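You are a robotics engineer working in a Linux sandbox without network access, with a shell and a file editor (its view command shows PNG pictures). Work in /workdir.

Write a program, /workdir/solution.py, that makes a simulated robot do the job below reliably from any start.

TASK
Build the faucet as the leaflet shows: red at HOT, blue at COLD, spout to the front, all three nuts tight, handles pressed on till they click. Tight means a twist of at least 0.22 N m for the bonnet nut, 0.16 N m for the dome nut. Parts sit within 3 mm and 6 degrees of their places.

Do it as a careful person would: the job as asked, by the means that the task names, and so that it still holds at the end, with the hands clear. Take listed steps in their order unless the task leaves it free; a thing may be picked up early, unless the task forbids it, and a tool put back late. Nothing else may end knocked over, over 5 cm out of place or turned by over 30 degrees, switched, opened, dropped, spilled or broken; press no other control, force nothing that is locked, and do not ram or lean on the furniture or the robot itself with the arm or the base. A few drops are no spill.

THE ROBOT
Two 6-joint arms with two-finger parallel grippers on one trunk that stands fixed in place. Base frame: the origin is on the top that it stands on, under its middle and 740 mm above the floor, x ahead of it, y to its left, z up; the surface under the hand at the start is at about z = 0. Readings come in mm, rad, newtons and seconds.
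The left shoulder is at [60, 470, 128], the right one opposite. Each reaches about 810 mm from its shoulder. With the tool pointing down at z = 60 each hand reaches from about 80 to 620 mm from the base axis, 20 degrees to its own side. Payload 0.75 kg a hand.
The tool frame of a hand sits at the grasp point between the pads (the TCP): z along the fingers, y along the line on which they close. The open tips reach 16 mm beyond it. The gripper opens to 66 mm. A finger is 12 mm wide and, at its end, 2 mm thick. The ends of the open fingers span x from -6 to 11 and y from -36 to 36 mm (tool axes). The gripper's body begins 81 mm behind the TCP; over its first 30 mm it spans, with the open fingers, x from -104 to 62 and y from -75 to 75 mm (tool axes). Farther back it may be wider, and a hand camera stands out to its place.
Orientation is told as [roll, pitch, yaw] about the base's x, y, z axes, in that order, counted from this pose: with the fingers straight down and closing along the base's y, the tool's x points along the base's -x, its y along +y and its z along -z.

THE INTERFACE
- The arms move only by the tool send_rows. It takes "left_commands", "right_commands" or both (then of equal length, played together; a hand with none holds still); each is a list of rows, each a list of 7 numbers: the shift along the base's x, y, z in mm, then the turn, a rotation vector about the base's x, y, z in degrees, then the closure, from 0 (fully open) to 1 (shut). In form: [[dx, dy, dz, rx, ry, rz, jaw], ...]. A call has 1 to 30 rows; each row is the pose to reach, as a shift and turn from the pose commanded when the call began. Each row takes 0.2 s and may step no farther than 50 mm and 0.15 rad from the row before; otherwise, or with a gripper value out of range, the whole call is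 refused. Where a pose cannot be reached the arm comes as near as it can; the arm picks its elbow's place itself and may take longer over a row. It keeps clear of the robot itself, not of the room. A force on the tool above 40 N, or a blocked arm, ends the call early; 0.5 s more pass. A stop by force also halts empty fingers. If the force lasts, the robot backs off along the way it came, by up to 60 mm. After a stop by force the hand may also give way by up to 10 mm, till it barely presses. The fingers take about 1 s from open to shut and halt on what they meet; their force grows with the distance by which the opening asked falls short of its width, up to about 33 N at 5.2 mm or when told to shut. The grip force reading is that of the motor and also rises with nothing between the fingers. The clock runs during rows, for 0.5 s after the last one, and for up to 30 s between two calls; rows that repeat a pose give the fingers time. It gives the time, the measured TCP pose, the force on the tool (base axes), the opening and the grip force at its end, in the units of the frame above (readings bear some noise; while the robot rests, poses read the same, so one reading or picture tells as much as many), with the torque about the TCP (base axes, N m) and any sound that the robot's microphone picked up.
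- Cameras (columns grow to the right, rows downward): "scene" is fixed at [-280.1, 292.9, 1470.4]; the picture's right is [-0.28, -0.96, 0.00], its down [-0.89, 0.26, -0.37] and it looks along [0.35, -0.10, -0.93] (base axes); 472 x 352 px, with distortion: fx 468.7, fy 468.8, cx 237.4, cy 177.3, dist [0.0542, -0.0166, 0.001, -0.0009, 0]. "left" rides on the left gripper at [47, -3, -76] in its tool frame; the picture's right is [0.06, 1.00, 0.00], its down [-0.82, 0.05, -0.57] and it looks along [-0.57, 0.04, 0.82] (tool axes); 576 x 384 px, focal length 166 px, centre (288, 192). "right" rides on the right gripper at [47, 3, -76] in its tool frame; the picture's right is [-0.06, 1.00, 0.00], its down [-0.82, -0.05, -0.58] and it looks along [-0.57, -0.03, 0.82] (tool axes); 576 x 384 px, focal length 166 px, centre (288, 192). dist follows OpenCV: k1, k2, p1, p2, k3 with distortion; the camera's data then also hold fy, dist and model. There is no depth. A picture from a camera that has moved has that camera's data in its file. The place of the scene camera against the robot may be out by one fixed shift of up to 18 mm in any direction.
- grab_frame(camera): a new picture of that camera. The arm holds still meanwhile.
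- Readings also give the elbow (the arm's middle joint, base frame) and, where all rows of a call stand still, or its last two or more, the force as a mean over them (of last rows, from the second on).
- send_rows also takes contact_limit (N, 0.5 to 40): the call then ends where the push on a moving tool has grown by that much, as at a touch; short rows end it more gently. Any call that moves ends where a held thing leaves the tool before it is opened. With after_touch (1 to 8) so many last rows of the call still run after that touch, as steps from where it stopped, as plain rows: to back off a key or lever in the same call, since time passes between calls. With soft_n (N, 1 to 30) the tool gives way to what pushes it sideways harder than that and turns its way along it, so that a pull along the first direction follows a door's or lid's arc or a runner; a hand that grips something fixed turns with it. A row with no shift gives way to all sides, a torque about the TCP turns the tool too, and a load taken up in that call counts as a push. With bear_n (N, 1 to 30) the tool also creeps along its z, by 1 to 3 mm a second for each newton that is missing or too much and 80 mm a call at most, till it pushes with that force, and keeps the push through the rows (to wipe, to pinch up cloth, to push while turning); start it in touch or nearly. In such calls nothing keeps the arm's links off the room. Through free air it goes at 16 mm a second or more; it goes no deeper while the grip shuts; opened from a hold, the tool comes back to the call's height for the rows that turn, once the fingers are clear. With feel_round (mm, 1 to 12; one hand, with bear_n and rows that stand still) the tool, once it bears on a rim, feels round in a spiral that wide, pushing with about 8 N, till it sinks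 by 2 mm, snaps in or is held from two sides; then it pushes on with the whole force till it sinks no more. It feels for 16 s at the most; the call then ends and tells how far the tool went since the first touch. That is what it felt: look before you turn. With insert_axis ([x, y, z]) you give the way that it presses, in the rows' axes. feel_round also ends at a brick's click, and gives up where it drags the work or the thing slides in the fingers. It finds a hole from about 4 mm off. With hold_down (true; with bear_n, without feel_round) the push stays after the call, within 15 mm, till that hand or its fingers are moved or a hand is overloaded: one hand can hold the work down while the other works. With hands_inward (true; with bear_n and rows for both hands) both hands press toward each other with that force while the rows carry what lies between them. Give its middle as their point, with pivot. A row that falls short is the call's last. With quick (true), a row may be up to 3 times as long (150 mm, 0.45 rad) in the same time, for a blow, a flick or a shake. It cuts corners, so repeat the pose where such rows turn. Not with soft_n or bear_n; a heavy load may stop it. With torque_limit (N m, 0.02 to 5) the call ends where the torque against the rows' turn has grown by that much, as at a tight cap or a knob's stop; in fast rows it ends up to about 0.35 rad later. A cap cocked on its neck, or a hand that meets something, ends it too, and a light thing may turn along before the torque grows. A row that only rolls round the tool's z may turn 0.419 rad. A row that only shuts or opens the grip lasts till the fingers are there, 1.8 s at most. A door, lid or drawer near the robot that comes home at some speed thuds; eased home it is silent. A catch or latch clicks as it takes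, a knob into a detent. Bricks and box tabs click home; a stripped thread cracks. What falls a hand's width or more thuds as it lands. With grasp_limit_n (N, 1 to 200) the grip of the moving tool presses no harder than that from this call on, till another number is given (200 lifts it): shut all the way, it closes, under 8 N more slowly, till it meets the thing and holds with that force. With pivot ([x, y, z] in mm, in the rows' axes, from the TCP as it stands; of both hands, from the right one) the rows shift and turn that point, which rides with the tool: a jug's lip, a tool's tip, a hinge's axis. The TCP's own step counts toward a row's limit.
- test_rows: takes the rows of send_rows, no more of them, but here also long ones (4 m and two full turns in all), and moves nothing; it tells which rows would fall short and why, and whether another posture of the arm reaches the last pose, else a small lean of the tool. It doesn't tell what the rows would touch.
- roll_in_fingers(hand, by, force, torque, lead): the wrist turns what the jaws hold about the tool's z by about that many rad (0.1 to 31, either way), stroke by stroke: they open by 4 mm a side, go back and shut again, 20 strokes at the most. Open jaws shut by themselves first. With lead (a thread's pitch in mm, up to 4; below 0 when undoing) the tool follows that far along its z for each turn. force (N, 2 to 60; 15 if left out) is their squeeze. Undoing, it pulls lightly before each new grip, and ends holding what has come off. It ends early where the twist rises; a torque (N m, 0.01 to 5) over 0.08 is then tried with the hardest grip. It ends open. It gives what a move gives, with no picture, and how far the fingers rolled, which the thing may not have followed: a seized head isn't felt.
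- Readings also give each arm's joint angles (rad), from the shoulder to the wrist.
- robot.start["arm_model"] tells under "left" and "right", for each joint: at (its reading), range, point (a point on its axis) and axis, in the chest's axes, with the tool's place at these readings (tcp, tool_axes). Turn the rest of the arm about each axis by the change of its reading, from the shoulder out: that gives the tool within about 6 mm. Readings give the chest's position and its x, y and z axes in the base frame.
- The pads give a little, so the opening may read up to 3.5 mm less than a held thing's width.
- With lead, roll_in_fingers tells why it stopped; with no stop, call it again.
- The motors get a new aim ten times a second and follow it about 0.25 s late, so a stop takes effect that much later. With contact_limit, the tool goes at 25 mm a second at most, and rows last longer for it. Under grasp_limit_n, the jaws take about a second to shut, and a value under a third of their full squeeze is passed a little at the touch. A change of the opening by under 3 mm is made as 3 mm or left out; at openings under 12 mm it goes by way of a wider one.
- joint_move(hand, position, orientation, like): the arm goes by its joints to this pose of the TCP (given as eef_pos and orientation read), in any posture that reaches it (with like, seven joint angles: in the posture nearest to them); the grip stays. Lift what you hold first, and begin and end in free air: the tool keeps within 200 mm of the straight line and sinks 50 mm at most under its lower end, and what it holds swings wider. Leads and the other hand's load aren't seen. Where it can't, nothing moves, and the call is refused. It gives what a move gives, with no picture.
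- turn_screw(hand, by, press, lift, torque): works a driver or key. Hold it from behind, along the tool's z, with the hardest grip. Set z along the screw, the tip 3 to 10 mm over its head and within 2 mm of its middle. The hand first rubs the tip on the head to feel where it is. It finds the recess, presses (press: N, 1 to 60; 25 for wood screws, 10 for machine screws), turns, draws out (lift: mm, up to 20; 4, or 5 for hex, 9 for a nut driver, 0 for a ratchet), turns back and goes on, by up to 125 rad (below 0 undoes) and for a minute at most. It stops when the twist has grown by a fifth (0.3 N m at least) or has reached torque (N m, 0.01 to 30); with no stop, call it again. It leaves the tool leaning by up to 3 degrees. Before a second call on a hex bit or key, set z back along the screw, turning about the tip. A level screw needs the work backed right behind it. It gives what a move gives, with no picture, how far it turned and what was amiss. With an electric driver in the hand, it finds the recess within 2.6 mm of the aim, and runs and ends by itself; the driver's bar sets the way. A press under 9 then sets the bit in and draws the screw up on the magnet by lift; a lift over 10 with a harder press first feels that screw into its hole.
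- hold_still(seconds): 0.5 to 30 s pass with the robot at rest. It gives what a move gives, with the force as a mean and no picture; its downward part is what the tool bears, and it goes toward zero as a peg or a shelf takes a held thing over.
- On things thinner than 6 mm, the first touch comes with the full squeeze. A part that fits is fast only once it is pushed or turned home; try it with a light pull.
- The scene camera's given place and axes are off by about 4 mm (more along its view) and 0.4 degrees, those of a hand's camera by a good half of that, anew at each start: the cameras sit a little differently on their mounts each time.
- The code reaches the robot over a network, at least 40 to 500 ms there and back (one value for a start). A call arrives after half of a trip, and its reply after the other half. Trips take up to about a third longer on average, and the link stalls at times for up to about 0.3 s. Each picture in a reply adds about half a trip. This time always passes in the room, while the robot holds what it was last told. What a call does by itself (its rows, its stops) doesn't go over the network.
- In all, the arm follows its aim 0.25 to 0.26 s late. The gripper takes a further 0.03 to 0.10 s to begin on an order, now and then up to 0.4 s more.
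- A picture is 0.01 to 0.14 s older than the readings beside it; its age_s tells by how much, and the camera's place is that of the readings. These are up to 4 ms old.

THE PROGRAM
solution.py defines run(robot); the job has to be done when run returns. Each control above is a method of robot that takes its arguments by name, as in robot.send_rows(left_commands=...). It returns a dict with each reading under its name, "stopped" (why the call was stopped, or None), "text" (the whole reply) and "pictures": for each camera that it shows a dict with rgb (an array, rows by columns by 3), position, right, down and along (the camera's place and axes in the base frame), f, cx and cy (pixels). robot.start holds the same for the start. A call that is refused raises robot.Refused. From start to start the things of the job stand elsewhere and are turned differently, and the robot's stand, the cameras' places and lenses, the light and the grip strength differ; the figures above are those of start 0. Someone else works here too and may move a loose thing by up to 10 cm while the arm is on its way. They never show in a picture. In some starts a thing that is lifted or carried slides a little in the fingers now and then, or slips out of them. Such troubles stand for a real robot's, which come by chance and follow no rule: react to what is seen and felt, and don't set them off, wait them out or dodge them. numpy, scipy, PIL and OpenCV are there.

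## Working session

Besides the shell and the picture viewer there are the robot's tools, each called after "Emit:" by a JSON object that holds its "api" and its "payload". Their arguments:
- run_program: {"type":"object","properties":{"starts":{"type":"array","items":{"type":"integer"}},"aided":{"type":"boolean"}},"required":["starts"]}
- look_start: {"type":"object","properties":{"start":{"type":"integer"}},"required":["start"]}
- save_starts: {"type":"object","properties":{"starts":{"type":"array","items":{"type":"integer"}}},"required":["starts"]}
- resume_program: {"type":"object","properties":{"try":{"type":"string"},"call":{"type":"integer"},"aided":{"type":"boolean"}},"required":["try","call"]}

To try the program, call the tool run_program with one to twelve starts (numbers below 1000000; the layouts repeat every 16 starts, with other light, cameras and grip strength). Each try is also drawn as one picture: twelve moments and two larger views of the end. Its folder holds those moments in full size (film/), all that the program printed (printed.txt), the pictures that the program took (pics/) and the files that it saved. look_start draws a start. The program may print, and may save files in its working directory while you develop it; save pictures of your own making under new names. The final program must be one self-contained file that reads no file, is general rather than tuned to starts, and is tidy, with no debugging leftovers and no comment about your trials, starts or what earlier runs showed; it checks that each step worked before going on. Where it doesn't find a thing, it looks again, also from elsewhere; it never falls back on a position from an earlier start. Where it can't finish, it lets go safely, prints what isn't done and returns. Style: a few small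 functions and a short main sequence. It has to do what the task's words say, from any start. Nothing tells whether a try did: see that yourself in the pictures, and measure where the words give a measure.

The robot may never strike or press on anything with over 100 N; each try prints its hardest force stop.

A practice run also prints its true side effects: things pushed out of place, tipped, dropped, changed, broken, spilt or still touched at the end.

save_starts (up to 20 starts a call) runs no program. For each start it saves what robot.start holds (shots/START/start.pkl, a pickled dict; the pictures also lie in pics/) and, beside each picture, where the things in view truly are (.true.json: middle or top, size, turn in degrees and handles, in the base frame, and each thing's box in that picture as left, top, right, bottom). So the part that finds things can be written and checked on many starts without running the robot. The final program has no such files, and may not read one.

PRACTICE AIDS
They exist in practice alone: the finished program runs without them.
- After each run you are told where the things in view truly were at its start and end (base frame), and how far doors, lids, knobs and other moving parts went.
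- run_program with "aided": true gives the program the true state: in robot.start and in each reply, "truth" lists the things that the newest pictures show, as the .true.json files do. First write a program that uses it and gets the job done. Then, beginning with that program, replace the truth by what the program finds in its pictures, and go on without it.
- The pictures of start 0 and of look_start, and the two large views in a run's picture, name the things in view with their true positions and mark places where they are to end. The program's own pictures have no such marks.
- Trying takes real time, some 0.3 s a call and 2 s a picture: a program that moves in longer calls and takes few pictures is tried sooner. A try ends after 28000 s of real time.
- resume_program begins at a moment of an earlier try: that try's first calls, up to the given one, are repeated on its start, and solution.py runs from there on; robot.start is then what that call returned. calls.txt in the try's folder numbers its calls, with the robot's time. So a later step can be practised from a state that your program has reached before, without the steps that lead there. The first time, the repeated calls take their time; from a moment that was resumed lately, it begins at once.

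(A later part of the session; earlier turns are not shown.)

```bash
cd /workdir && cat src/c5_find.py src/c7_world.py src/d_tour.py
```

```text
# ---------------------------------------------------------- finding things

CELL = 2.0
GRID = plane_grid([-40, -360, 0], [0, CELL, 0], [CELL, 0, 0], 560, 380)


def paint_map(views, height):
    """The paints that the views show on a level plane; the nearest view counts most."""
    strips = []
    for points in np.array_split(GRID + height * UP, 20):
        total, weights = 0, 1e-6
        for view in views:
            pixels = view.project(points)
            weight = read_pixels(view.free, pixels) * (4e4 / ((points - view.eye) ** 2).sum(-1)) ** 1.5
            total, weights = total + read_pixels(view.paints, pixels) * weight[..., None], weights + weight
        strips.append((total / weights[..., None]).astype(np.float16))
    return np.concatenate(strips)


level_map = lru_cache(8)(paint_map)


def disc(radius):
    size = 2 * int(radius / CELL) + 1
    return cv2.getStructuringElement(cv2.MORPH_ELLIPSE, (size, size))


def patches(layer, radius):
    """Middles of the round patches in a map, the clearest first."""
    inner, outer = (cv2.filter2D(layer.astype(np.float32), -1, disc(r) / disc(r).sum()) for r in (radius, 1.42 * radius + 3))
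    contrast = np.pad((inner - outer)[10:-10, 10:-10], 10)
    peaks = (contrast == cv2.dilate(contrast, disc(12))) & (contrast > 0.04)
    return GRID[peaks][np.argsort(-contrast[peaks])]


def painted_skin(shape, poses, count):
    """Points of the skin whose paint is known, in each pose, with their normals and paints."""
    painted = np.flatnonzero(shape.paints != OTHER)
    chosen = painted[(np.arange(count) * 0.618 % 1 * len(painted)).astype(int)]
    turned = np.swapaxes(poses[:, :3, :3], 1, 2)
    return shape.points[chosen] @ turned + poses[:, None, :3, 3], shape.normals[chosen] @ turned, shape.paints[chosen]


def paint_shown(view, points, normals, paints):
    """How large each skin point is in the view, and how much it has its paint. Chrome is grey where it mirrors the room."""
    pixels, rays = view.project(points), view.eye - points
    distance = np.linalg.norm(rays, axis=-1)
    facing = (rays * normals).sum(-1) / distance
    telling = (paints != CHROME) | (2 * facing * normals[..., 2] - rays[..., 2] / distance > 0.1)
    size = np.maximum(facing, 0) * telling * read_pixels(view.free, pixels) / distance ** 2
    return size, read_pixels(view.paints, pixels)[:, np.arange(len(paints)), paints % 6]


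def likeness(shape, poses, views, count):
    """For each pose, how much more of the shape's skin shows its own paint than does not."""
    skin = painted_skin(shape, poses, count)
    return sum((size * (shown - 0.4)).sum(1) for size, shown in (paint_shown(view, *skin) for view in views))


def likeliest(name, poses, views, count=200):
    poses = np.array(poses)
    chunks = np.array_split(poses, len(poses) * count // 20000 + 1)
    return Thing(name, poses[np.argmax(np.concatenate([likeness(SHAPES[name], chunk, views, count) for chunk in chunks]))])


def rate(thing, views, others=()):
    """How clearly the views show the thing's edges and its paints, each from 0 to 1."""
    edges, paints = np.array([0, 1e-5]), np.array([0, 1e-5])
    skin = painted_skin(thing.shape, thing.pose[None], 400)
    for view in views:
        points, directions = visible_edges(thing, view, others)
        if len(points) > 5:
            clearness = edge_clearness(view, thing.pose, points, directions)
            edges += np.array([clearness.sum(), len(points)]) / np.sum((view.eye - thing.middle) ** 2)
        size, shown = paint_shown(view, *skin)
        size = size[0] * in_sight(view, skin[0][0] + 0.3 * skin[1][0], [thing, *others])
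        paints += [size @ shown[0], size.sum()]
    return edges[0] / edges[1], paints[0] / paints[1]


def best_views(views, point, others=(), count=5):
    """The nearest views that have a point in sight."""
    seeing = [view for view in views if in_sight(view, np.array([point], float), others)[0]]
    return sorted(seeing, key=lambda view: np.linalg.norm(view.eye - point))[:count]


def spread_out(pose, reach, step, yaws):
    """The pose shifted over a square and turned by each of the yaws, in degrees."""
    shifts = np.arange(-reach, reach + 0.1, step)
    return [frame(pose[:3, 3] + [x, y, 0], turn_z(np.radians(yaw)) @ pose[:3, :3])
            for x in shifts for y in shifts for yaw in yaws]


def find_large(name, poses, views):
    thing = likeliest(name, poses, views)
    thing = likeliest(name, spread_out(thing.pose, 12, 4, (-4, -2, 0, 2, 4)), views, 600)
    return fit(thing, views, [8, 8, 1, 0, 0, 0.06], reaches=(4, 3, 2, 1.2))


def find_base(views):
    seats = patches(paint_map(views, 72)[..., BRASS], 14)[:25]
    poses = [frame((a + b) / 2, turn_z(heading(b - a))) for a, b in itertools.combinations(seats, 2)
             if abs(np.linalg.norm(b - a) - 2 * SEAT_SPACING) < 16]
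    if not poses:
        raise Trouble("the base is not in sight")
    base = find_large("base", poses, views)
    dots = apply(base.pose, [(x, y, 40) for y in (-42, 42) for x in (-124.7, 124.7)])
    shown = sum(view.sample(view.paints, dots) * in_sight(view, dots + UP, [base])[:, None] for view in views)
    if shown[0, RED] + shown[1, BLUE] < shown[3, RED] + shown[2, BLUE]:
        base = base.moved(base.pose @ frame(axes=turn_z(np.pi)))
    return base


def find_board(views):
    places = patches(paint_map(views, 12)[..., WOOD], 80)[:3]
    board = find_large("board", [p for at in places for p in spread_out(frame(at), 60, 20, range(0, 180, 10))], views)
    return max(board, board.moved(board.pose @ frame(axes=turn_z(np.pi))), key=lambda way: rate(Thing("fittings", way.pose), views)[0])


def find_leaflet(views):
    return find_large("leaflet", spread_out(frame((520, 170, 0), turn_y(np.radians(-62.5))), 120, 15, (-5, 0, 5)), views)


@dataclass
class Look:
    """How a part shows from above in one of the ways it can rest."""
    paint: int
    spot: tuple
    radius: float
    yaws: int = 1
    lean: tuple = (0, 0, 0)  # degrees about z, then x, then y


def cartridge_looks(paint):
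    return [Look(paint, (0, 0, 26), 10), Look(paint, (0, 0, 16), 12, 24, (0, 0, 104)), Look(paint, (0, 0, 16), 12, 24, (0, 0, 78))]


def handle_looks(paint):
    return [Look(paint, (0, 0, 21), 26, 36), Look(paint, (0, 0, 16), 26, 36, (0, 0, 180)), Look(paint, (0, 0, 18), 20, 36, (45, 0, 45))]


LOOKS = {
    "spout": [Look(GREY, (0, 0, 43), 19, 120), Look(GREY, (0, 0, 43), 19, 120, (0, 0, 17)),
              Look(GREY, (0, 0, 21), 20, 120, (0, 90, 2.5)), Look(GREY, (0, 0, 21), 20, 120, (0, -90, 2.5))],
    "hot handle": handle_looks(RED),
    "cold handle": handle_looks(BLUE),
    "hot cartridge": cartridge_looks(RED),
    "cold cartridge": cartridge_looks(BLUE),
    "bonnet nut": [Look(BRASS, (0, 0, 14), 17), Look(BRASS, (0, 0, 2), 17, 1, (0, 0, 180)), Look(BRASS, (0, 0, 8), 13, 24, (0, 0, 90))],
    "bearing ring": [Look(GREY, (0, 0, 4), 20)],
    "bell cover": [Look(GREY, (0, 0, 28), 19), Look(GREY, (0, 0, 2), 25, 1, (0, 0, 180)), Look(GREY, (0, 0, 12), 18, 24, (0, 0, 104))],
    "dome nut": [Look(GREY, (0, 0, 18), 17), Look(GREY, (0, 0, 0), 19, 1, (0, 0, 180)), Look(GREY, (0, 0, 9), 14, 24, (0, 0, 90))],
}


# ------------------------------------------------------------------- world

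BOARD_TOP, CLUTTER_HEIGHT = 12.0, 105.0


class Hull:
    """A convex obstacle: what lies behind all of its planes, each given by a point and a normal."""

    def __init__(self, *planes):
        self.normals = unit(np.array([normal for _, normal in planes], float))
        self.levels = np.array([np.dot(point, normal) for (point, _), normal in zip(planes, self.normals)])

    def distance(self, points):
        return (points @ self.normals.T - self.levels).max(-1)


class Clutter:
    """Unknown things on the table, taken as columns over their footprints."""

    def __init__(self, footprint):
        inside, outside = (cv2.distanceTransform(m, cv2.DIST_L2, 5) for m in (footprint, 1 - footprint))
        self.field = CELL * (outside - inside)

    def distance(self, points):
        row, column = (np.clip((points[..., k] - GRID[0, 0, k]) / CELL + 0.5, 0, self.field.shape[k] - 1).astype(int) for k in (0, 1))
        return np.maximum(self.field[row, column], points[..., 2] - CLUTTER_HEIGHT)


def robot_body():
    foot = Shape(Lathe([(0, 0, OTHER), (105, 0, OTHER), (105, 10, OTHER), (68, 10, OTHER), (68, 85, OTHER),
                        (50, 85, OTHER), (50, 170, OTHER), (0, 170, OTHER)]))
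    mast = Shape(rod((0, 0, 0), (0, 0, 35), 50, OTHER), rod((0, 0, 0), (0, 0, 105), 40, OTHER),
                 rod((0, 0, 90), (-80, -10, 550), 28, OTHER))
    return [Thing("mast", np.eye(4), mast)] + [Thing("foot", frame(at * [1, 1, 0]), foot) for at in SHOULDERS.values()]


def leaflet_stand(leaflet):
    """The space under the leaflet and its back leaf."""
    across, normal = leaflet.pose[:3, 1], leaflet.axis
    ridge = apply(leaflet.pose, [297, 0, 0])
    return Hull((ridge, normal), (ridge, unit(normal * [-1, -1, 0]) + [0, 0, 0.2]), (ridge, UP),
                (ridge + 212 * across, across), (ridge - 212 * across, -across))


def bare_map(views):
    """Where some view shows bare table or wood."""
    shown = (view.sample(view.paints[..., WOOD:] * view.free[..., None], GRID).sum(-1) for view in views)
    return np.any([cv2.blur(layer, (5, 5)) > 0.8 for layer in shown], axis=0)


def find_wall(bare):
    """The wall along the table's left edge, if there is one within reach."""
    rows = (GRID[:, 0, 0] > 200) & (GRID[:, 0, 0] < 560)
    x, y = GRID[rows, 0, 0], (bare[rows] * GRID[rows, :, 1]).max(1) + 3
    slope = np.median((y[60:] - y[:-60]) / (x[60:] - x[:-60]))
    return Hull(((0, np.median(y - slope * x), 0), (slope, -1, 0)))


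class World:
    """What is known of the table and the things on it."""

    def __init__(self, arms, views, base, board):
        self.arms, self.base, self.board, self.leaflet = arms, base, board, find_leaflet(views)
        self.fittings, self.loose, self.mounted = Thing("fittings", board.pose), [], []
        self.absent, self.last_seen, self.base_astray = [], {}, False
        bare = bare_map(views)
        self.fixed, self.body = [find_wall(bare), leaflet_stand(self.leaflet)], robot_body()
        known = self.depth(GRID + 5 * UP) < 15
        footprint = ~bare & ~known & (paint_map(views, 0)[..., WOOD:].sum(-1) < 0.5)
        self.fixed.append(Clutter(cv2.morphologyEx(footprint.astype(np.uint8), cv2.MORPH_OPEN, disc(16))))

    @property
    def things(self):
        things = self.base, self.board, self.fittings, self.leaflet, *self.loose, *self.mounted
        return [thing for thing in things if thing not in self.absent]

    def other_than(self, arm):
        return next(other for other in self.arms if other is not arm)

    def without(self, *things):
        """The world as it would be with some things taken away."""
        other = copy.copy(self)
        other.absent = [*self.absent, *things]
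        return other

    def holding(self, part):
        """The world as it would be with a part added."""
        other = copy.copy(self)
        other.loose = [*self.loose, part]
        return other

    def forget(self, part):
        """Takes a loose part off the list, and notes where to look for it."""
        self.loose.remove(part)
        self.last_seen[part.name] = part.middle

    def place_base(self, base):
        """Takes a new pose of the base, with all that is on it."""
        change = base.pose @ np.linalg.inv(self.base.pose)
        for thing in (self.base, *self.mounted):
            thing.pose = change @ thing.pose

    def depth(self, points):
        """Distances of points from all that stands on the table, as far as they are small."""
        depth = np.min([obstacle.distance(points) for obstacle in self.fixed], axis=0)
        for thing in (*self.body, *self.things):
            near = np.sum((points - thing.middle) ** 2, axis=-1) < (thing.shape.size + 65) ** 2
            depth[near] = np.minimum(depth[near], thing.distance(points[near]))
        return depth

    def apart(self, points):
        """Distances of points from the loose parts, as seen from above."""
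        skins = [apply(part.pose, part.shape.points)[:, :2] for part in self.loose]
        return KDTree(np.concatenate([[(1e4, 0)], *skins])).query(points[..., :2])[0]

    def floors(self, name, points):
        """The heights at which a part may rest, each with a mask of the points where it may."""
        outside = self.board.distance(points * [1, 1, 0] + 6 * UP)
        floors = [(0.0, outside > -5), (BOARD_TOP, outside < 12)]
        floors += [(top, self.base.distance(points * [1, 1, 0] + (top - 10) * UP) < 0) for top in (40.0, 60.0) if name != "spout"]
        return floors + [(BOARD_TOP + 8, outside < 0)] * (name == "bearing ring")

    def candidates(self, name, views, near=None, reach=np.inf):
        """The ways in which a part may be lying about, each fitted to the views, the best first."""
        found = []
        for look in LOOKS[name]:
            axes = Rotation.from_euler("zxy", look.lean, degrees=True).as_matrix()
            lift = axes[2] @ look.spot - (SHAPES[name].points @ axes[2]).min()
            for k, (floor, _) in enumerate(self.floors(name, GRID[0, :1])):
                spots = patches(level_map(tuple(views), 5 * round((floor + lift) / 5))[..., look.paint], look.radius)
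                spots = spots[self.floors(name, spots)[k][1]] + (floor + lift) * UP
                if near is not None:
                    spots = spots[np.linalg.norm((spots - near)[:, :2], axis=1) < reach]
                room = np.minimum(self.depth(spots) - min(lift, look.radius) / 2, self.apart(spots) - 0.7 * look.radius)
                for spot in spots[room > 0][:6]:
                    poses = [frame(spot, turn_z(2 * np.pi * n / look.yaws) @ axes) @ frame(-np.array(look.spot))
                             for n in range(look.yaws)]
                    found += self.try_poses(name, look, poses, best_views(views, spot, self.things))
        return sorted(found, key=lambda thing: -np.prod(thing.score))

    def try_poses(self, name, look, poses, views):
        if look.yaws > 1:
            skins = painted_skin(SHAPES[name], np.array(poses), 60)[0]
            poses = [pose for pose, depth in zip(poses, self.depth(skins)) if np.percentile(depth, 15) > -5]
        if not poses or not views:
            return []
        thing = likeliest(name, poses, views)
        thing = likeliest(name, spread_out(thing.pose, 6, 3, (-3, 0, 3) if look.yaws > 1 else (0,)), views, 400)
        tilt = 0.1 if look.lean[2] % 180 else 0
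        thing = fit(thing, views, [3, 3, 0.3 + 15 * tilt, tilt, tilt, 0.1 * (look.yaws > 1)], self.things)
        thing.score = rate(thing, views, self.things)
        return [thing]


TOURS = {
    "left": [((330, 490, 250), 0, 12, 0), ((480, 460, 240), 0, 0, 10), ((440, 400, 240), -10, -12, -15),
             ((430, 330, 250), 12, 0, -110), ((480, 200, 250), 8, -10, 10), ((370, 70, 240), -10, 0, 55),
             ((200, 140, 230), 10, 0, -120), ((200, 260, 230), 0, 5, 0), ((350, 250, 220), -12, 0, -25),
             ((330, 450, 250), -8, 0, 70)],
    "right": [((540, -190, 230), 0, -15, 5), ((450, -60, 240), 10, -18, 50), ((290, -30, 230), -8, -8, 10),
              ((190, -130, 220), 0, 0, 45), ((190, -170, 230), 0, 0, 170), ((330, -130, 230), 12, 0, 140),
              ((480, -150, 230), -12, -12, 80), ((380, -190, 220), 10, 0, 15)],
}
PARKED = {"left": hand_pose((330, 440, 270), 0, 0, 0), "right": hand_pose((350, -430, 270), 0, 0, 0)}


def tour(arm, rise):
    views = []
    for stop in TOURS[arm.side]:
        must(arm.swing(inverse(arm.side, shifted(hand_pose(*stop), rise * UP))))
        views.append(arm.look())
    must(arm.swing(inverse(arm.side, PARKED[arm.side])))
    arm.mount = mean_frame([np.linalg.inv(view.read_pose) @ view.reported for view in views])
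    arm.table_tint = table_tint(views)
    return views


def table_tint(views):
    grid = plane_grid([120, 300, 0], [0, -10, 0], [10, 0, 0], 50, 38).reshape(-1, 3)
    tints = np.concatenate([view.sample(view.tints(), grid[view.sample(view.free, grid) > 0]) for view in views])
    tint = np.median(tints, axis=0)
    for _ in range(4):
        tint = np.median(tints[np.linalg.norm(tints - tint, axis=1) < 0.06], axis=0)
    return tint
```

```bash
cd /workdir && cat src/e_plan.py
```

```text
# ---------------------------------------------------------------- planning

TIP = 17.0
TIGHT = 15.0  # the least cost of a pose in which the hand may graze something
YAWS = np.radians(range(0, 360, 15))
# Cross-sections of a finger: tool z, back and front x, inner and outer distance from its pad.
FINGER_LEVELS = np.array([(-70, -22, 24, 5, 42), (-45, -28, 28, 4, 24), (-20, -19, 18, 1, 19), (0, -8, 14, 0, 9), (TIP, -3, 8, 0, 2)])
HAND_BOXES = [((-20, 20), (-75, 75), (-98, -75)), ((30, 62), (-9, 9), (-90, -72)), ((-120, -35), (-22, 22), (-135, -95))]


@lru_cache(64)
def hand_points(gap):
    """Points on the hand, in its tool frame, each with the room that it needs."""
    rows = []
    for z in (TIP, 12, 6, 0, -8, -16, -25, -35, -45, -57, -70):
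        back, front, inner, outer = (np.interp(z, FINGER_LEVELS[:, 0], column) for column in FINGER_LEVELS[:, 1:].T)
        rows += [(x, sign * (gap / 2 + out), z, 1 + (TIP - z) / 15)
                 for x in (back, (back + front) / 2, front) for out in (inner, outer) for sign in (-1, 1)]
    for xs, ys, zs in HAND_BOXES:
        xs, ys = (np.linspace(low, high, int((high - low) / 20) + 2) for low, high in (xs, ys))
        rows += [(x, y, z, 8) for x in xs for y in ys for z in zs]
    return np.array(rows + [(0, 0, z, 48) for z in (-135, -170, -HAND_LENGTH)])


def posture(side, pose):
    """The joint angles for a tool pose, or None where the arm cannot take it."""
    q = inverse(side, pose)
    return q if within_limits(q) and q[2] > STRETCHED else None


def room_around(world, side, postures, gap, held=None):
    """For each posture, the room that is left at each point of the arm and of what it holds."""
    hand = hand_points(round(gap))
    if held:
        skin = apply(held.pose, held.shape.points[::len(held.shape.points) // 80])
        hand = np.vstack([hand, np.column_stack([skin, np.ones(len(skin))])])
    tools = np.array([forward(side, q) for q in postures])
    elbows = SHOULDERS[side] + np.array([turn_z(q[0]) @ turn_y(q[1]) @ UPPER_ARM for q in postures])[:, None]
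    wrists = (tools[:, :3, 3] - HAND_LENGTH * tools[:, :3, 2])[:, None]
    points = np.concatenate([hand[:, :3] @ np.swapaxes(tools[:, :3, :3], 1, 2) + tools[:, None, :3, 3],
                             elbows + np.linspace(0, 0.85, 6)[:, None] * (wrists - elbows),
                             elbows + np.array([[0.15], [0.3], [0.45]]) * (SHOULDERS[side] - elbows)], axis=1)
    room = np.minimum(world.depth(points), points[..., 2]) - np.r_[hand[:, 3], np.full(9, 45)]
    return np.hstack([room, room_at_shoulder(side, tools)])


def room_at_shoulder(side, tools):
    """How far the fingers' roots stay outside the space that an arm keeps free round its own foot."""
    roots = np.array([apply(tool, [(0, 31, -43), (0, -31, -43)]) for tool in tools]) - SHOULDERS[side] * [1, 1, 0]
    return np.hypot(np.maximum(np.hypot(roots[..., 0], roots[..., 1]) - 76, 0), np.maximum(roots[..., 2] - 75, 0)) - 76


def tilt(axis):
    """The angle between a direction and the upright."""
    return np.arccos(np.clip(axis[2], -1, 1))


def bad_omen(arm, pose):
    """How much a tool pose resembles those in which the arm has had a mishap."""
    return sum(max(6 - 8 * angle_between(pose, other) - 0.04 * np.linalg.norm((pose - other)[:3, 3]), 0) for other in arm.setbacks)


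def awkwardness(world, arm, routes, gap):
    """For each list of tool poses, how tight, far out and slanted it is; infinite where it cannot be done."""
    costs = np.full(len(routes), np.inf)
    postures = [[posture(arm.side, pose) for pose in route] for route in routes]
    able = [k for k, route in enumerate(postures) if all(q is not None for q in route)]
    if able:
        postures = np.array([postures[k] for k in able])
        room = room_around(world, arm.side, postures.reshape(-1, 6), gap).reshape(len(able), -1)
        stretch = np.maximum(1 - postures[..., 2].min(1), 0) ** 2
        slant = np.array([tilt(-routes[k][0][:3, 2]) for k in able])
        costs[able] = np.sqrt(np.exp(-np.maximum(room, 0) / 3).sum(1)) + 8 * stretch + 4 * slant + 3 * slant ** 2
        costs[able] += [bad_omen(arm, routes[k][0]) for k in able]
        costs[able] += np.select([room.min(1) > 0, room.min(1) > -2.5], [0, TIGHT - 6 * room.min(1)], np.inf)
    return costs


def easiest(world, routes, gap, drawbacks=0):
    """The arm and the route, of those given, that need the least effort."""
    options = [(cost + 0.12 * np.abs(inverse(arm.side, route[0]) - arm.planned).sum(), arm, route) for arm in world.arms
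               for cost, route in zip(awkwardness(world, arm, routes, gap) + drawbacks, routes)]
    cost, arm, route = min(options, key=lambda option: option[0])
    if cost == np.inf:
        raise Trouble("no hand can get there")
    return arm, route


def fingertips_at(point, yaw):
    """The upright tool pose that has the middle of its fingertips at a point."""
    return frame(point, turn_z(yaw) @ DOWN) @ frame((-2.5, 0, -TIP))


def backed(pose, by):
    """The tool pose drawn back along its fingers."""
    return pose @ frame(-by * UP)


@dataclass
class Kind:
    """How a kind of part is recognised, gripped and put on."""
    least_score: float  # what its edges and paints must reach in a picture
    pinch: tuple        # the point of it that goes between the pads
    width: float        # its width there
    clear: float        # its foot's height on the base: free of all that stands up,
    entry: float        # where the close fit begins,
    caught: float       # where it can no longer fall off,
    home: float         # and in its place
    top: tuple          # the height of its top and the opening with which the fingertips press there
    turns: int = 24     # in how many turns about its axis it is right
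    torque: float = 0.0


KINDS = {
    "cartridge": Kind(0.17, (0, 0, 27), 16, 75, 75, 67, 60, (49, 0)),
    "bonnet nut": Kind(0.5, (0, 0, 9), 34, 109, 85, 74, 66, (16, 22), torque=0.32),
    "bell cover": Kind(0.5, (0, 0, 13), 46, 109, 74, 65, 60, (28, 25)),
    "bearing ring": Kind(0.55, (0, 0, 2), 39, 126, 115, 80, 66, (4, 29)),
    "spout": Kind(0.4, (72, 0, 34), 16, 126, 115, 101, 70, (43, 28), 1),
    "dome nut": Kind(0.5, (0, 0, 8.5), 39, 126, 126, 124, 113.5, (22, 0), torque=0.26),
    "handle": Kind(0.42, (0, 0, 20), 30, 109, 109, 100, 92, (26, 5), 4),
}


def kind_of(name):
    return KINDS[name.removeprefix("hot ").removeprefix("cold ")]


def upside_down(part):
    return part.axis[2] < -0.7 and part.name != "spout"


def pinching(part, pitch):
    """The tool pose, in a round part's frame, that takes it across its x axis with the fingers pitched from its top."""
    pinch = np.array(kind_of(part.name).pinch)
    past = 10.5 - pinch[2] if upside_down(part) else 14 if "handle" in part.name else 5
    return frame(pinch, turn_y(pitch) @ DOWN) @ frame((-2 * ("handle" in part.name), 0, past - TIP))


def spout_grasps():
    """Grasps on the pipe. Those from which the camera looks along it, and so cannot place the hub, are less good."""
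    for roll, pitch, flip, reach in itertools.product(range(-120, 121, 15), (-25, 0, 25), (0, np.pi), (TIP, 9)):
        axes = turn(np.radians(roll) * PIPE) @ turn_y(np.radians(pitch)) @ turn_z(flip) @ DOWN
        tool = frame(KINDS["spout"].pinch, axes) @ frame((reach - TIP) * UP)
        aslant = np.arccos(abs(unit(apply(tool, (47, 0, -76)) - 21 * UP) @ unit(KINDS["spout"].pinch - 21 * UP)))
        yield [tool], (TIP - reach) / 10 + 20 * max(0.5 - aslant, 0)


def grasps(part):
    """Tool poses in the part's frame, in groups that differ only by the part's symmetry, each with its drawback."""
    if part.name == "spout":
        return list(spout_grasps())
    turns = kind_of(part.name).turns
    first = np.pi / 4 if turns == 4 else heading(part.pose[2, :2]) if abs(part.axis[2]) < 0.97 else 0
    spins = first + np.arange(turns) * 2 * np.pi / turns
    return [([frame(-lower * UP, turn_z(spin)) @ pinching(part, np.radians(pitch)) for spin in spins], lower / 10)
            for pitch in range(0, 360, 15) for lower in ((0, 19) if "cartridge" in part.name else (0,))]


@dataclass
class Grip:
    arm: Arm
    group: int
    tool: np.ndarray
    opening: float
    cost: float


def off_the_floor(world, tools, opening):
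    """The tool poses, each raised a little where its fingertips would come too near what the part lies on."""
    tips = np.array([apply(tool, hand_points(round(opening))[:24, :3]) for tool in tools]).reshape(-1, 24, 3)
    slabs = [world.board.distance(tips), world.base.distance(tips), tips[..., 2]]
    heights = np.min(slabs, axis=0).min(1)
    return [shifted(tool, np.clip(max(min(3.5 - height, 4), 1.5 - height), 0, 7) * UP) for tool, height in zip(tools, heights)]


def grips(world, part, lift=45.0):
    """The best grip on a part for each arm and each group of grasps that has one."""
    kind, found = kind_of(part.name), {}

    def cost_of(*key):
        return found[key].cost if key in found else np.inf

    options = [(number, part.pose @ grasp, drawback) for number, (group, drawback) in enumerate(grasps(part)) for grasp in group]
    options = [(number, tool, drawback) for number, tool, drawback in options
               if tool[2, 2] < -0.3 and (abs(tool[2, 1]) < 0.3 or part.name == "spout")]
    for arm, margin in itertools.product(world.arms, (24, 16, 10, 6)):
        opening = min(kind.width + margin + 5 * upside_down(part), OPEN)
        untried = [(number, tool, drawback) for number, tool, drawback in options
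                   if cost_of(arm, number) > TIGHT and posture(arm.side, tool) is not None]
        tools = off_the_floor(world, [tool for _, tool, _ in untried], opening)
        routes = [[tool, backed(tool, 20), backed(tool, 50), shifted(tool, lift * UP)] for tool in tools]
        for (number, _, drawback), tool, cost in zip(untried, tools, awkwardness(world, arm, routes, opening)):
            grip = Grip(arm, number, tool, opening, cost + drawback + 20 / margin)
            if grip.cost < cost_of(arm, number):
                found[arm, number] = grip
    return found


@dataclass
class Move:
    """One carrying of a part: the grip at its start, the part at its end and the grip there."""
    take: Grip
    goal: Thing
    put: Grip

    @property
    def cost(self):
        return self.take.cost + self.put.cost


def best_move(taking, goal, putting):
    moves = [Move(taking[key], goal, putting[key]) for key in taking if key in putting]
    return min(moves, key=lambda move: move.cost, default=None)


def free_places(world, part):
    """The part as it could be set down on open stretches of the table, upright or in its present attitude."""
    spots = plane_grid([140, -120, 5], [0, 20, 0], [20, 0, 0], 27, 18).reshape(-1, 3)
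    merit = np.minimum(world.depth(spots), 65) - 0.05 * np.linalg.norm(spots - [250, 0, 0], axis=1)
    attitudes = [] if part.name == "spout" else [np.eye(3)]
    if part.name == "spout" or part.axis[2] < 0.9:
        attitudes += [turn_z(yaw) @ part.pose[:3, :3] for yaw in YAWS[::3]]
    for _ in range(8):
        spot = spots[merit.argmax()]
        merit[np.linalg.norm(spots - spot, axis=1) < 70] = -np.inf
        for axes in attitudes:
            at = (spot - axes @ kind_of(part.name).pinch) * [1, 1, 0] - (part.shape.points @ axes[2]).min() * UP
            if world.depth(apply(frame(at, axes), part.shape.points[::9])).min() > 12:
                yield part.moved(frame(at, axes))


def plan_move(world, part, goal):
    """The next move that brings a part to its goal on the base: straight there, or by way of a better place."""
    kind, rest = kind_of(part.name), world.without(part)
    caught = goal.moved(shifted(goal.pose, (kind.caught - kind.home) * UP))
    taking = grips(world, part)
    putting = {key: grip for key, grip in grips(rest.holding(caught), caught, kind.clear - kind.caught + 12).items()
               if apply(np.linalg.inv(grip.tool), caught.at)[0] < 20}
    direct = best_move(taking, goal, putting)
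    options = [(direct.cost, direct)] if direct else []
    if not direct or direct.cost > 10:
        for place in free_places(rest, part):
            there = grips(rest.holding(place), place)
            first, second = best_move(taking, place, there), best_move(there, goal, putting)
            if first and second:
                options.append((first.cost + second.cost - 3, first))
    return min(options, key=lambda option: option[0], default=(np.inf, None))[1]


def way_out(world, part, take):
    """The move that sets a gripped part down on an open stretch of the table, or else where it was."""
    moves = [best_move({(take.arm, take.group): take}, place, grips(world.holding(place), place)) for place in free_places(world, part)]
    return min(filter(None, moves), key=lambda move: move.cost, default=Move(take, part, take))


def plan_hand_over(world, part):
    """The move that offers an upside-down part to the other hand, top first, and that hand's grip on it."""
    options = []
    for take in sorted(grips(world, part).values(), key=lambda grip: grip.cost)[:4]:
        taker, grasp = world.other_than(take.arm), np.linalg.inv(part.pose) @ take.tool
        opening = min(kind_of(part.name).width + 24, OPEN)
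        for x, spin, quarter in itertools.product((260, 340, 420), YAWS[::2], (0, np.pi)):
            place = part.moved(frame((x, 0, 260), swivel(UP, SHOULDERS[taker.side] * [0, 1, 0]) @ turn_z(spin)))
            tools = place.pose @ grasp, place.pose @ frame(axes=turn_z(heading(grasp[:, 1]) + quarter)) @ pinching(place, 0)
            put, receive = (Grip(arm, 0, tool, opening, awkwardness(world, arm, [[tool, backed(tool, 55)]], opening)[0])
                            for arm, tool in zip((take.arm, taker), tools))
            options.append((take.cost + put.cost + receive.cost, Move(take, place, put), receive))
    cost, move, receive = min(options, key=lambda option: option[0], default=(np.inf, None, None))
    return (move, receive) if cost < np.inf else (None, None)


def above(side, pose, height):
    """The posture at a height over a pose, drawn in as far as the arm needs."""
    pose = shifted(pose, max(height - pose[2, 3], 0) * UP)
    wrist = pose[:3, 3] - HAND_LENGTH * pose[:3, 2] - SHOULDERS[side]
    farthest = np.sqrt(max(597 ** 2 - wrist[2] ** 2, 1))
    return inverse(side, shifted(pose, min(farthest / np.hypot(*wrist[:2]) - 1, 0) * wrist * [1, 1, 0]))


def plan_path(world, arm, pose, held=None):
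    """Postures that lead to a pose clear of all things, as low as that allows."""
    start, end, best = arm.planned, inverse(arm.side, pose), (-np.inf, None)
    middle = inverse(arm.side, PARKED[arm.side])
    for via, height in itertools.product(([], [np.r_[(start[0] + end[0]) / 2, middle[1:5], (start[5] + end[5]) / 2]]),
                                         (0, 110, 150, 190, 240, 300)):
        stops = [start, above(arm.side, arm.goal, height), *via, above(arm.side, pose, height), end]
        if all(np.all((q > JOINT_LOW - 0.1) & (q < JOINT_HIGH + 0.1)) for q in stops[1:]):
            legs = [joint_path(arm.side, a, b) + [b] for a, b in zip(stops, stops[1:]) if np.abs(b - a).max() > 1e-3]
            path = [q for leg in legs for q in leg] or [end]
            checked = [start, *(q for a, b in zip([start] + path, path) for q in ((a + b) / 2, b))]
            room = room_around(world, arm.side, checked, max(arm.gap, OPEN * (1 - arm.closure)), held).min(1)
            places = np.array([forward(arm.side, q)[:3, 3] for q in checked])
            wanted = np.min([room[k] - 1 + 0.2 * np.linalg.norm(places - places[k], axis=1) for k in (0, -1)], axis=0)
            spare = (room - np.minimum(wanted, 18)).min()
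            if spare >= 0:
                return path
            if room.min() >= min(0, room[0] - 1, room[-1] - 1):
                best = max(best, (spare, path), key=lambda pair: pair[0])
    if best[1] is None:
        raise Trouble("the arm's way is blocked")
    return best[1]


def let_down(world, arm, path, held):
    """A path for carrying: slower, and let down to just over what lies under it, so that a part that slips does not fall far."""
    path = np.array([arm.planned, *path])
    tools = np.array([forward(arm.side, q) for q in path])
    lows = tools[:, 2, 3].copy()
    for k in range(1, len(path) - 1):
        for sink in np.arange(apply(tools[k] @ held.pose, held.shape.points)[:, 2].min() - 32, 0, -12)[::-1]:
            q = posture(arm.side, shifted(tools[k], -sink * UP))
            if q is None or np.abs(q - path[k]).max() > 1.5 or room_around(world, arm.side, [q], arm.gap, held).min() < 14:
                break
            lows[k] = tools[k, 2, 3] - sink
    ways = np.cumsum([0] + [np.linalg.norm((a - b)[:2, 3]) + 120 * angle_between(a, b) for a, b in zip(tools, tools[1:])])
    heights = (lows - 1.2 * np.maximum(np.abs(ways - ways[:, None]) - 35, 0)).max(1)
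    low_path, last = [], tools[0]
    for q, tool, height in list(zip(path, tools, heights))[1:]:
        if height < tool[2, 3]:
            tool = shifted(tool, (height - tool[2, 3]) * UP)
            q = inverse(arm.side, tool)
        if rows_between(last, tool) > 0.01:
            low_path += list(np.linspace([path[0], *low_path][-1], q, int(np.linalg.norm((tool - last)[:3, 3]) / 26) + 2)[1:])
            last = tool
    return low_path + [path[-1]]
```

```bash
cd /workdir && cat src/f_watch.py src/h_job.py
```

```text
# -------------------------------------------------------- moving and looking

def go(world, arm, pose, held=None):
    path = plan_path(world, arm, pose, held)
    must(arm.follow(let_down(world, arm, path, held) if held else path) or arm.check_step())


def park(world, arm):
    if np.abs(arm.goal - PARKED[arm.side]).max() > 0.5:
        go(world, arm, PARKED[arm.side])


def travel(world, arm, pose, held=None):
    """Takes one hand to a pose, with the other one out of its way unless that offers a part."""
    other = world.other_than(arm)
    if not other.shut:
        park(world, other)
    go(world, arm, pose, held)


def is_sure(part):
    return np.prod(part.score) > kind_of(part.name).least_score


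def look_from(world, point, back, height, earlier=()):
    """Takes a view of a point from a free place above it and to one side, away from earlier views."""
    poses = [frame(point, turn_z(yaw) @ DOWN @ turn_y(pitch)) @ frame((back, 0, -height)) for yaw in YAWS for pitch in (0, -0.35)]
    eyes = [apply(pose, world.arms[0].mount[:3, 3]) for pose in poses]
    hidden = np.array([world.depth(np.linspace(eye, point, 12)[:-4]).min() < 3 for eye in eyes])
    known = np.array([sum(max(1 - np.linalg.norm(eye - view.eye) / 150, 0) for view in earlier) for eye in eyes])
    arm, (pose,) = easiest(world, [[pose] for pose in poses], OPEN, hidden + 2 * known)
    arm.closure = 0.0
    travel(world, arm, pose)
    return arm.look()


def add_parts(world, name, views, count=1, **where):
    """Enters so many parts of a name as the views show for sure. Returns them."""
    found = []
    for part in world.candidates(name, views, **where):
        if len(found) < count and is_sure(part) and all(np.linalg.norm(part.middle - other.middle) > 25 for other in found):
            found.append(part)
    world.loose += found
    trace("found", name, found, views[-1])  #dev
    return found


def look_round(world, name, point, reach):
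    """Looks for a part near a point, from several sides. Returns whether it is there."""
    views = []
    for _ in range(3):
        views.append(look_from(world, point * [1, 1, 0], 20, 170, views))
        if len(views) > 1 and add_parts(world, name, views, near=point, reach=reach):
            return True
    return False


def search(world, name):
    """Looks for a part: round where it was last known, then all over the table, then closely at what resembles it."""
    if name in world.last_seen and look_round(world, name, world.last_seen[name], 170):
        return
    views = []
    for arm in world.arms:
        arm.closure = 0.0
        for stop in TOURS[arm.side]:
            travel(world, arm, hand_pose(*stop))
            views.append(arm.look())
        if add_parts(world, name, views):
            return
    if not any(look_round(world, name, guess.middle, 40) for guess in world.candidates(name, views)[:4]):
        raise Lost(f"the {name} is nowhere to be seen")


def see_loose(world, part, views):
    """The part as fitted to near views of it."""
    others, level = world.things, abs(part.axis[2]) > 0.99
    spin = not level or kind_of(part.name).turns < 24
    if part.at[2] > 200:
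        starts = [part.moved(part.pose @ frame((x, y, 0))) for x in (-6, 0, 6) for y in (-6, 0, 6)]
        spread = [3, 3, 3, 0.02, 0.02, 0.02]
    else:
        starts = [part, likeliest(part.name, spread_out(part.pose, 4, 2, (-3, 0, 3) if spin else (0,)), views, 400)]
        spread = [3, 3, 1, 0.06 * (not level), 0.06 * (not level), 0.06 * spin]
    return best_rated([fit(start, views, spread, others) for start in starts], views, others)


def best_rated(things, views, others):
    for thing in things:
        thing.score = rate(thing, views, others)
    return max(things, key=lambda thing: thing.score[0] ** 2 * thing.score[1])


def see_held(world, view, held):
    """The held part, in the tool's frame, as a view shows it. It counts as shifted between the pads only if that is plain."""
    pinch, spout = frame((0, 0, TIP - 5)), held.name == "spout"

    def best_fit(starts, lean):
        poses = [view.tool @ pinch @ frame(z * UP, turn_y(angle)) @ np.linalg.inv(pinch) @ held.pose @ frame(slide * PIPE)
                 for slide, z, angle in starts]
        spread = [1.5, 0.2, 1.5, 0.08 if spout else 0.003, lean, 0.02]
        return best_rated([fit(held.moved(pose), [view], spread, world.things, view.tool @ pinch) for pose in poses], [view], world.things)

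    straight = best_fit([(0, 0, 0), (0, 4, 0)], 0.03 if spout else 0.004)
    slid = best_fit([*itertools.product((0,), (0, 4), (-0.3, -0.1, 0.1, 0.3)), *[(-6, 0, 0), (6, 0, 0)] * spout], 0.06)
    best = slid if slid.score[0] > straight.score[0] + 0.035 else straight
    trace("held", view, best)  #dev
    return best.moved(np.linalg.inv(view.tool) @ best.pose)


def watch_base(world, view, *held):
    """Refits the base to a view."""
    ends = [(-SEAT_SPACING, 0, 0), (SEAT_SPACING, 0, 0)]
    for _ in range(4):
        others, before = [*world.without(world.base).things, *held], apply(world.base.pose, ends)
        world.place_base(fit(world.base, [view], [3, 3, 1.5, 0, 0, 0.02], others, reaches=(5, 3, 2, 1.2, 0.8)))
        if np.abs(apply(world.base.pose, ends) - before)[:, :2].max() < 1.5:
            break
    world.base.score = rate(world.base, [view], others)
    trace("base", view, world.base)  #dev
    world.base_astray = world.base.score[0] < 0.48
    if world.base_astray:
        raise Trouble("the base is no longer where it was")


def find_base_again(world):
    views = []
    for _ in range(3):
        views.append(look_from(world, world.base.at, 40, 240, views))
    start = shifted(world.base.pose, -world.base.at[2] * UP)
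    world.place_base(find_large("base", spread_out(start, 110, 10, range(-30, 31, 6)), views))
    world.base_astray = False


def hidden_edges(part, view, others):
    """How clearly a view shows the edges that the part would hide if it were there, from 0 to 1."""
    strengths = [np.full(12, 0.5)]
    for thing in others:
        points, directions = visible_edges(thing, view, [other for other in others if other is not thing])
        hidden = ~in_sight(view, apply(thing.pose, points), [part])
        if hidden.any():
            strengths.append(edge_clearness(view, thing.pose, points[hidden], directions[hidden]))
    return np.concatenate(strengths).mean()


def inspect(world, part):
    """Looks from the side at a part's place on the base. Returns the part as seen there."""
    kind, others, views = kind_of(part.name), world.without(part).things, []
    for _ in range(3):
        view = look_from(world, part.at + 15 * UP, 50, 75, views)
        watch_base(world, view)
        starts = [shifted(part.pose, lift * UP) for lift in np.arange(0, kind.entry - kind.home + 4, 4)]
        spread = [0.5, 0.5, 2, 0.02, 0.02, 0.1 * (kind.turns < 24)]
        seen = best_rated([fit(part.moved(start), [view], spread, others, frame(start[:3, 3])) for start in starts], [view], others)
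        trace("inspect", view, seen)  #dev
        if np.prod(seen.score) > 0.55 or (part.name != "bearing ring" and seen.score[0] > hidden_edges(seen, view, others) + 0.08):
            return seen
        views.append(view)
    world.mounted.remove(part)
    world.last_seen[part.name] = part.at
    raise Trouble("it is not on its place")


# ------------------------------------------------------------------ the job

def survey(arms, rise):
    """Looks over the table with both hands, calibrates them on what they see, and finds the things."""
    must(arms[1].swing(inverse("right", PARKED["right"])))
    views = tour(arms[0], rise) + tour(arms[1], rise)
    matches = shared_rays(views)
    calibrate(arms, views, matches)
    large = [thing.moved(shifted(thing.pose, -thing.at[2] * UP)) for thing in (find_base(views), find_board(views))]
    world = World(arms, views, *calibrate(arms, views, matches, large, ((0.003, 4), (0.002, 2), (0.002, 1))))
    trace("base score", rate(world.base, views), rate(world.board, views))  #dev
    if rate(world.base, views)[0] < 0.45:
        raise Trouble("the base is not in sight")
    for name in LOOKS:
        add_parts(world, name, views, COUNTS[name])
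    level_map.cache_clear()
    trace("survey", world)  #dev
    return world


def get_bearings(arms):
    for rise in (0, 25, -15):
        try:
            return survey(arms, rise)
        except Trouble as trouble:
            print(f"Looking again: {trouble}")
    raise Lost("the faucet base was not found")


def place_of(world, name, x):
    """A part as it is to sit on the base, facing the front."""
    return Thing(name, world.base.pose @ frame((x, 0, kind_of(name).home), turn_z(-np.pi / 2)))


def make_room(world):
    """Slides the base a little by its post if the spout would otherwise touch something."""
    for _ in range(2):
        spout, rest = place_of(world, "spout", 0), world.without(world.base, *world.mounted)
        pipe, block = apply(spout.pose, spout.shape.points[::5]), apply(world.base.pose, world.base.shape.solids[0].outline(8)[0])
        if rest.depth(pipe).min() > 6:
            return
        shift = max((far * out for far in (10, 18, 26, 34) for out in circle(24)), key=lambda shift: min(
            rest.depth(pipe + shift).min(), 18) + min(rest.depth(block - 12 * UP + shift).min(), 6) - 0.1 * np.linalg.norm(shift))
        tools = [fingertips_at(world.base.at + 72 * UP, yaw) for yaw in YAWS]
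        moved = drag(world, [tool for tool in tools if abs(tool[:3, 1] @ unit(shift)) > 0.8], 50, frame(shift))
        world.place_base(world.base.moved(shifted(world.base.pose, moved)))
        for _ in range(2):
            watch_base(world, look_from(world, world.base.at + 60 * UP, 40, 130))


def straighten(world, part):
    """Swivels the spout or a handle on its post until it faces the front. Returns it as seen then."""
    for _ in range(4):
        seen = inspect(world, part)
        aside = heading(part.pose[:3, :3].T @ seen.pose[:3, 0])
        if abs(aside) < np.radians(2.8):
            return seen
        at, spins = ((110, 0, 44), (0, 180)) if part.name == "spout" else ((0, 0, 8), (45, 135, 225, 315))
        tools = [part.pose @ frame(axes=turn_z(aside)) @ fingertips_at(at, np.radians(spin)) for spin in spins]
        drag(world.without(part), tools, 44, part.pose @ frame(axes=turn_z(-aside)) @ np.linalg.inv(part.pose))
    raise Trouble("it does not face the front")


def seat(world, part):
    """Screws or presses a part home, and sees or hears that it is."""
    kind = kind_of(part.name)
    fast = not kind.torque and part.name != "spout"
    for attempt in range(4):
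        lift = (straighten if fast and kind.turns < 24 else inspect)(world, part).at[2] - part.at[2]
        if "handle" in part.name:
            if press(world, part, lift, 40):
                return
        elif fast and lift < 2.6 + 0.5 * attempt:
            return
        elif kind.torque:
            fast = tighten(world, part, lift)
        else:
            press(world, part, lift, 14)
            fast = True
    raise Lost(f"the {part.name} does not go home")


def install(world, name, x):
    """Does one step of the leaflet, and tries again after a mishap."""
    part = None
    for _ in range(8):
        try:
            if world.base_astray:
                find_base_again(world)
            for _ in range(4):
                if part not in world.mounted:
                    part = place_of(world, name, x)
                    bring(world, part)
            if part not in world.mounted:
                raise Trouble("it cannot be brought to the base")
            return seat(world, part)
        except Trouble as trouble:
            print(f"Mishap with the {name}: {trouble}")
            trace("mishap", name, trouble)  #dev
            for arm in world.arms:
                arm.setbacks.append(arm.goal)
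    raise Lost(f"the {name} could not be fitted")


STEPS = [("hot cartridge", -SEAT_SPACING), ("cold cartridge", SEAT_SPACING), ("bonnet nut", -SEAT_SPACING), ("bonnet nut", SEAT_SPACING),
         ("bell cover", -SEAT_SPACING), ("bell cover", SEAT_SPACING), ("bearing ring", 0), ("spout", 0), ("dome nut", 0),
         ("hot handle", -SEAT_SPACING), ("cold handle", SEAT_SPACING)]
COUNTS = Counter(name for name, _ in STEPS)


def withdraw(world):
    for arm in world.arms:
        try:
            park(world, arm)
        except Trouble as trouble:
            print(f"The {arm.side} hand stays where it is: {trouble}")


def run(robot):
    world, to_do = None, list(STEPS)
    try:
        world = get_bearings([Arm(robot, "left"), Arm(robot, "right")])
        for name, x in STEPS:
            if name == "bearing ring":
                make_room(world)
            install(world, name, x)
            to_do.pop(0)
        straighten(world, next(part for part in world.mounted if part.name == "spout"))
        print("The faucet is built.")
    except (Trouble, Lost, robot.Refused) as trouble:
        print(f"Stopped: {trouble}. Not done: {', '.join(name for name, _ in to_do) or 'turning the spout to the front'}.")
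    if world:
        withdraw(world)
```

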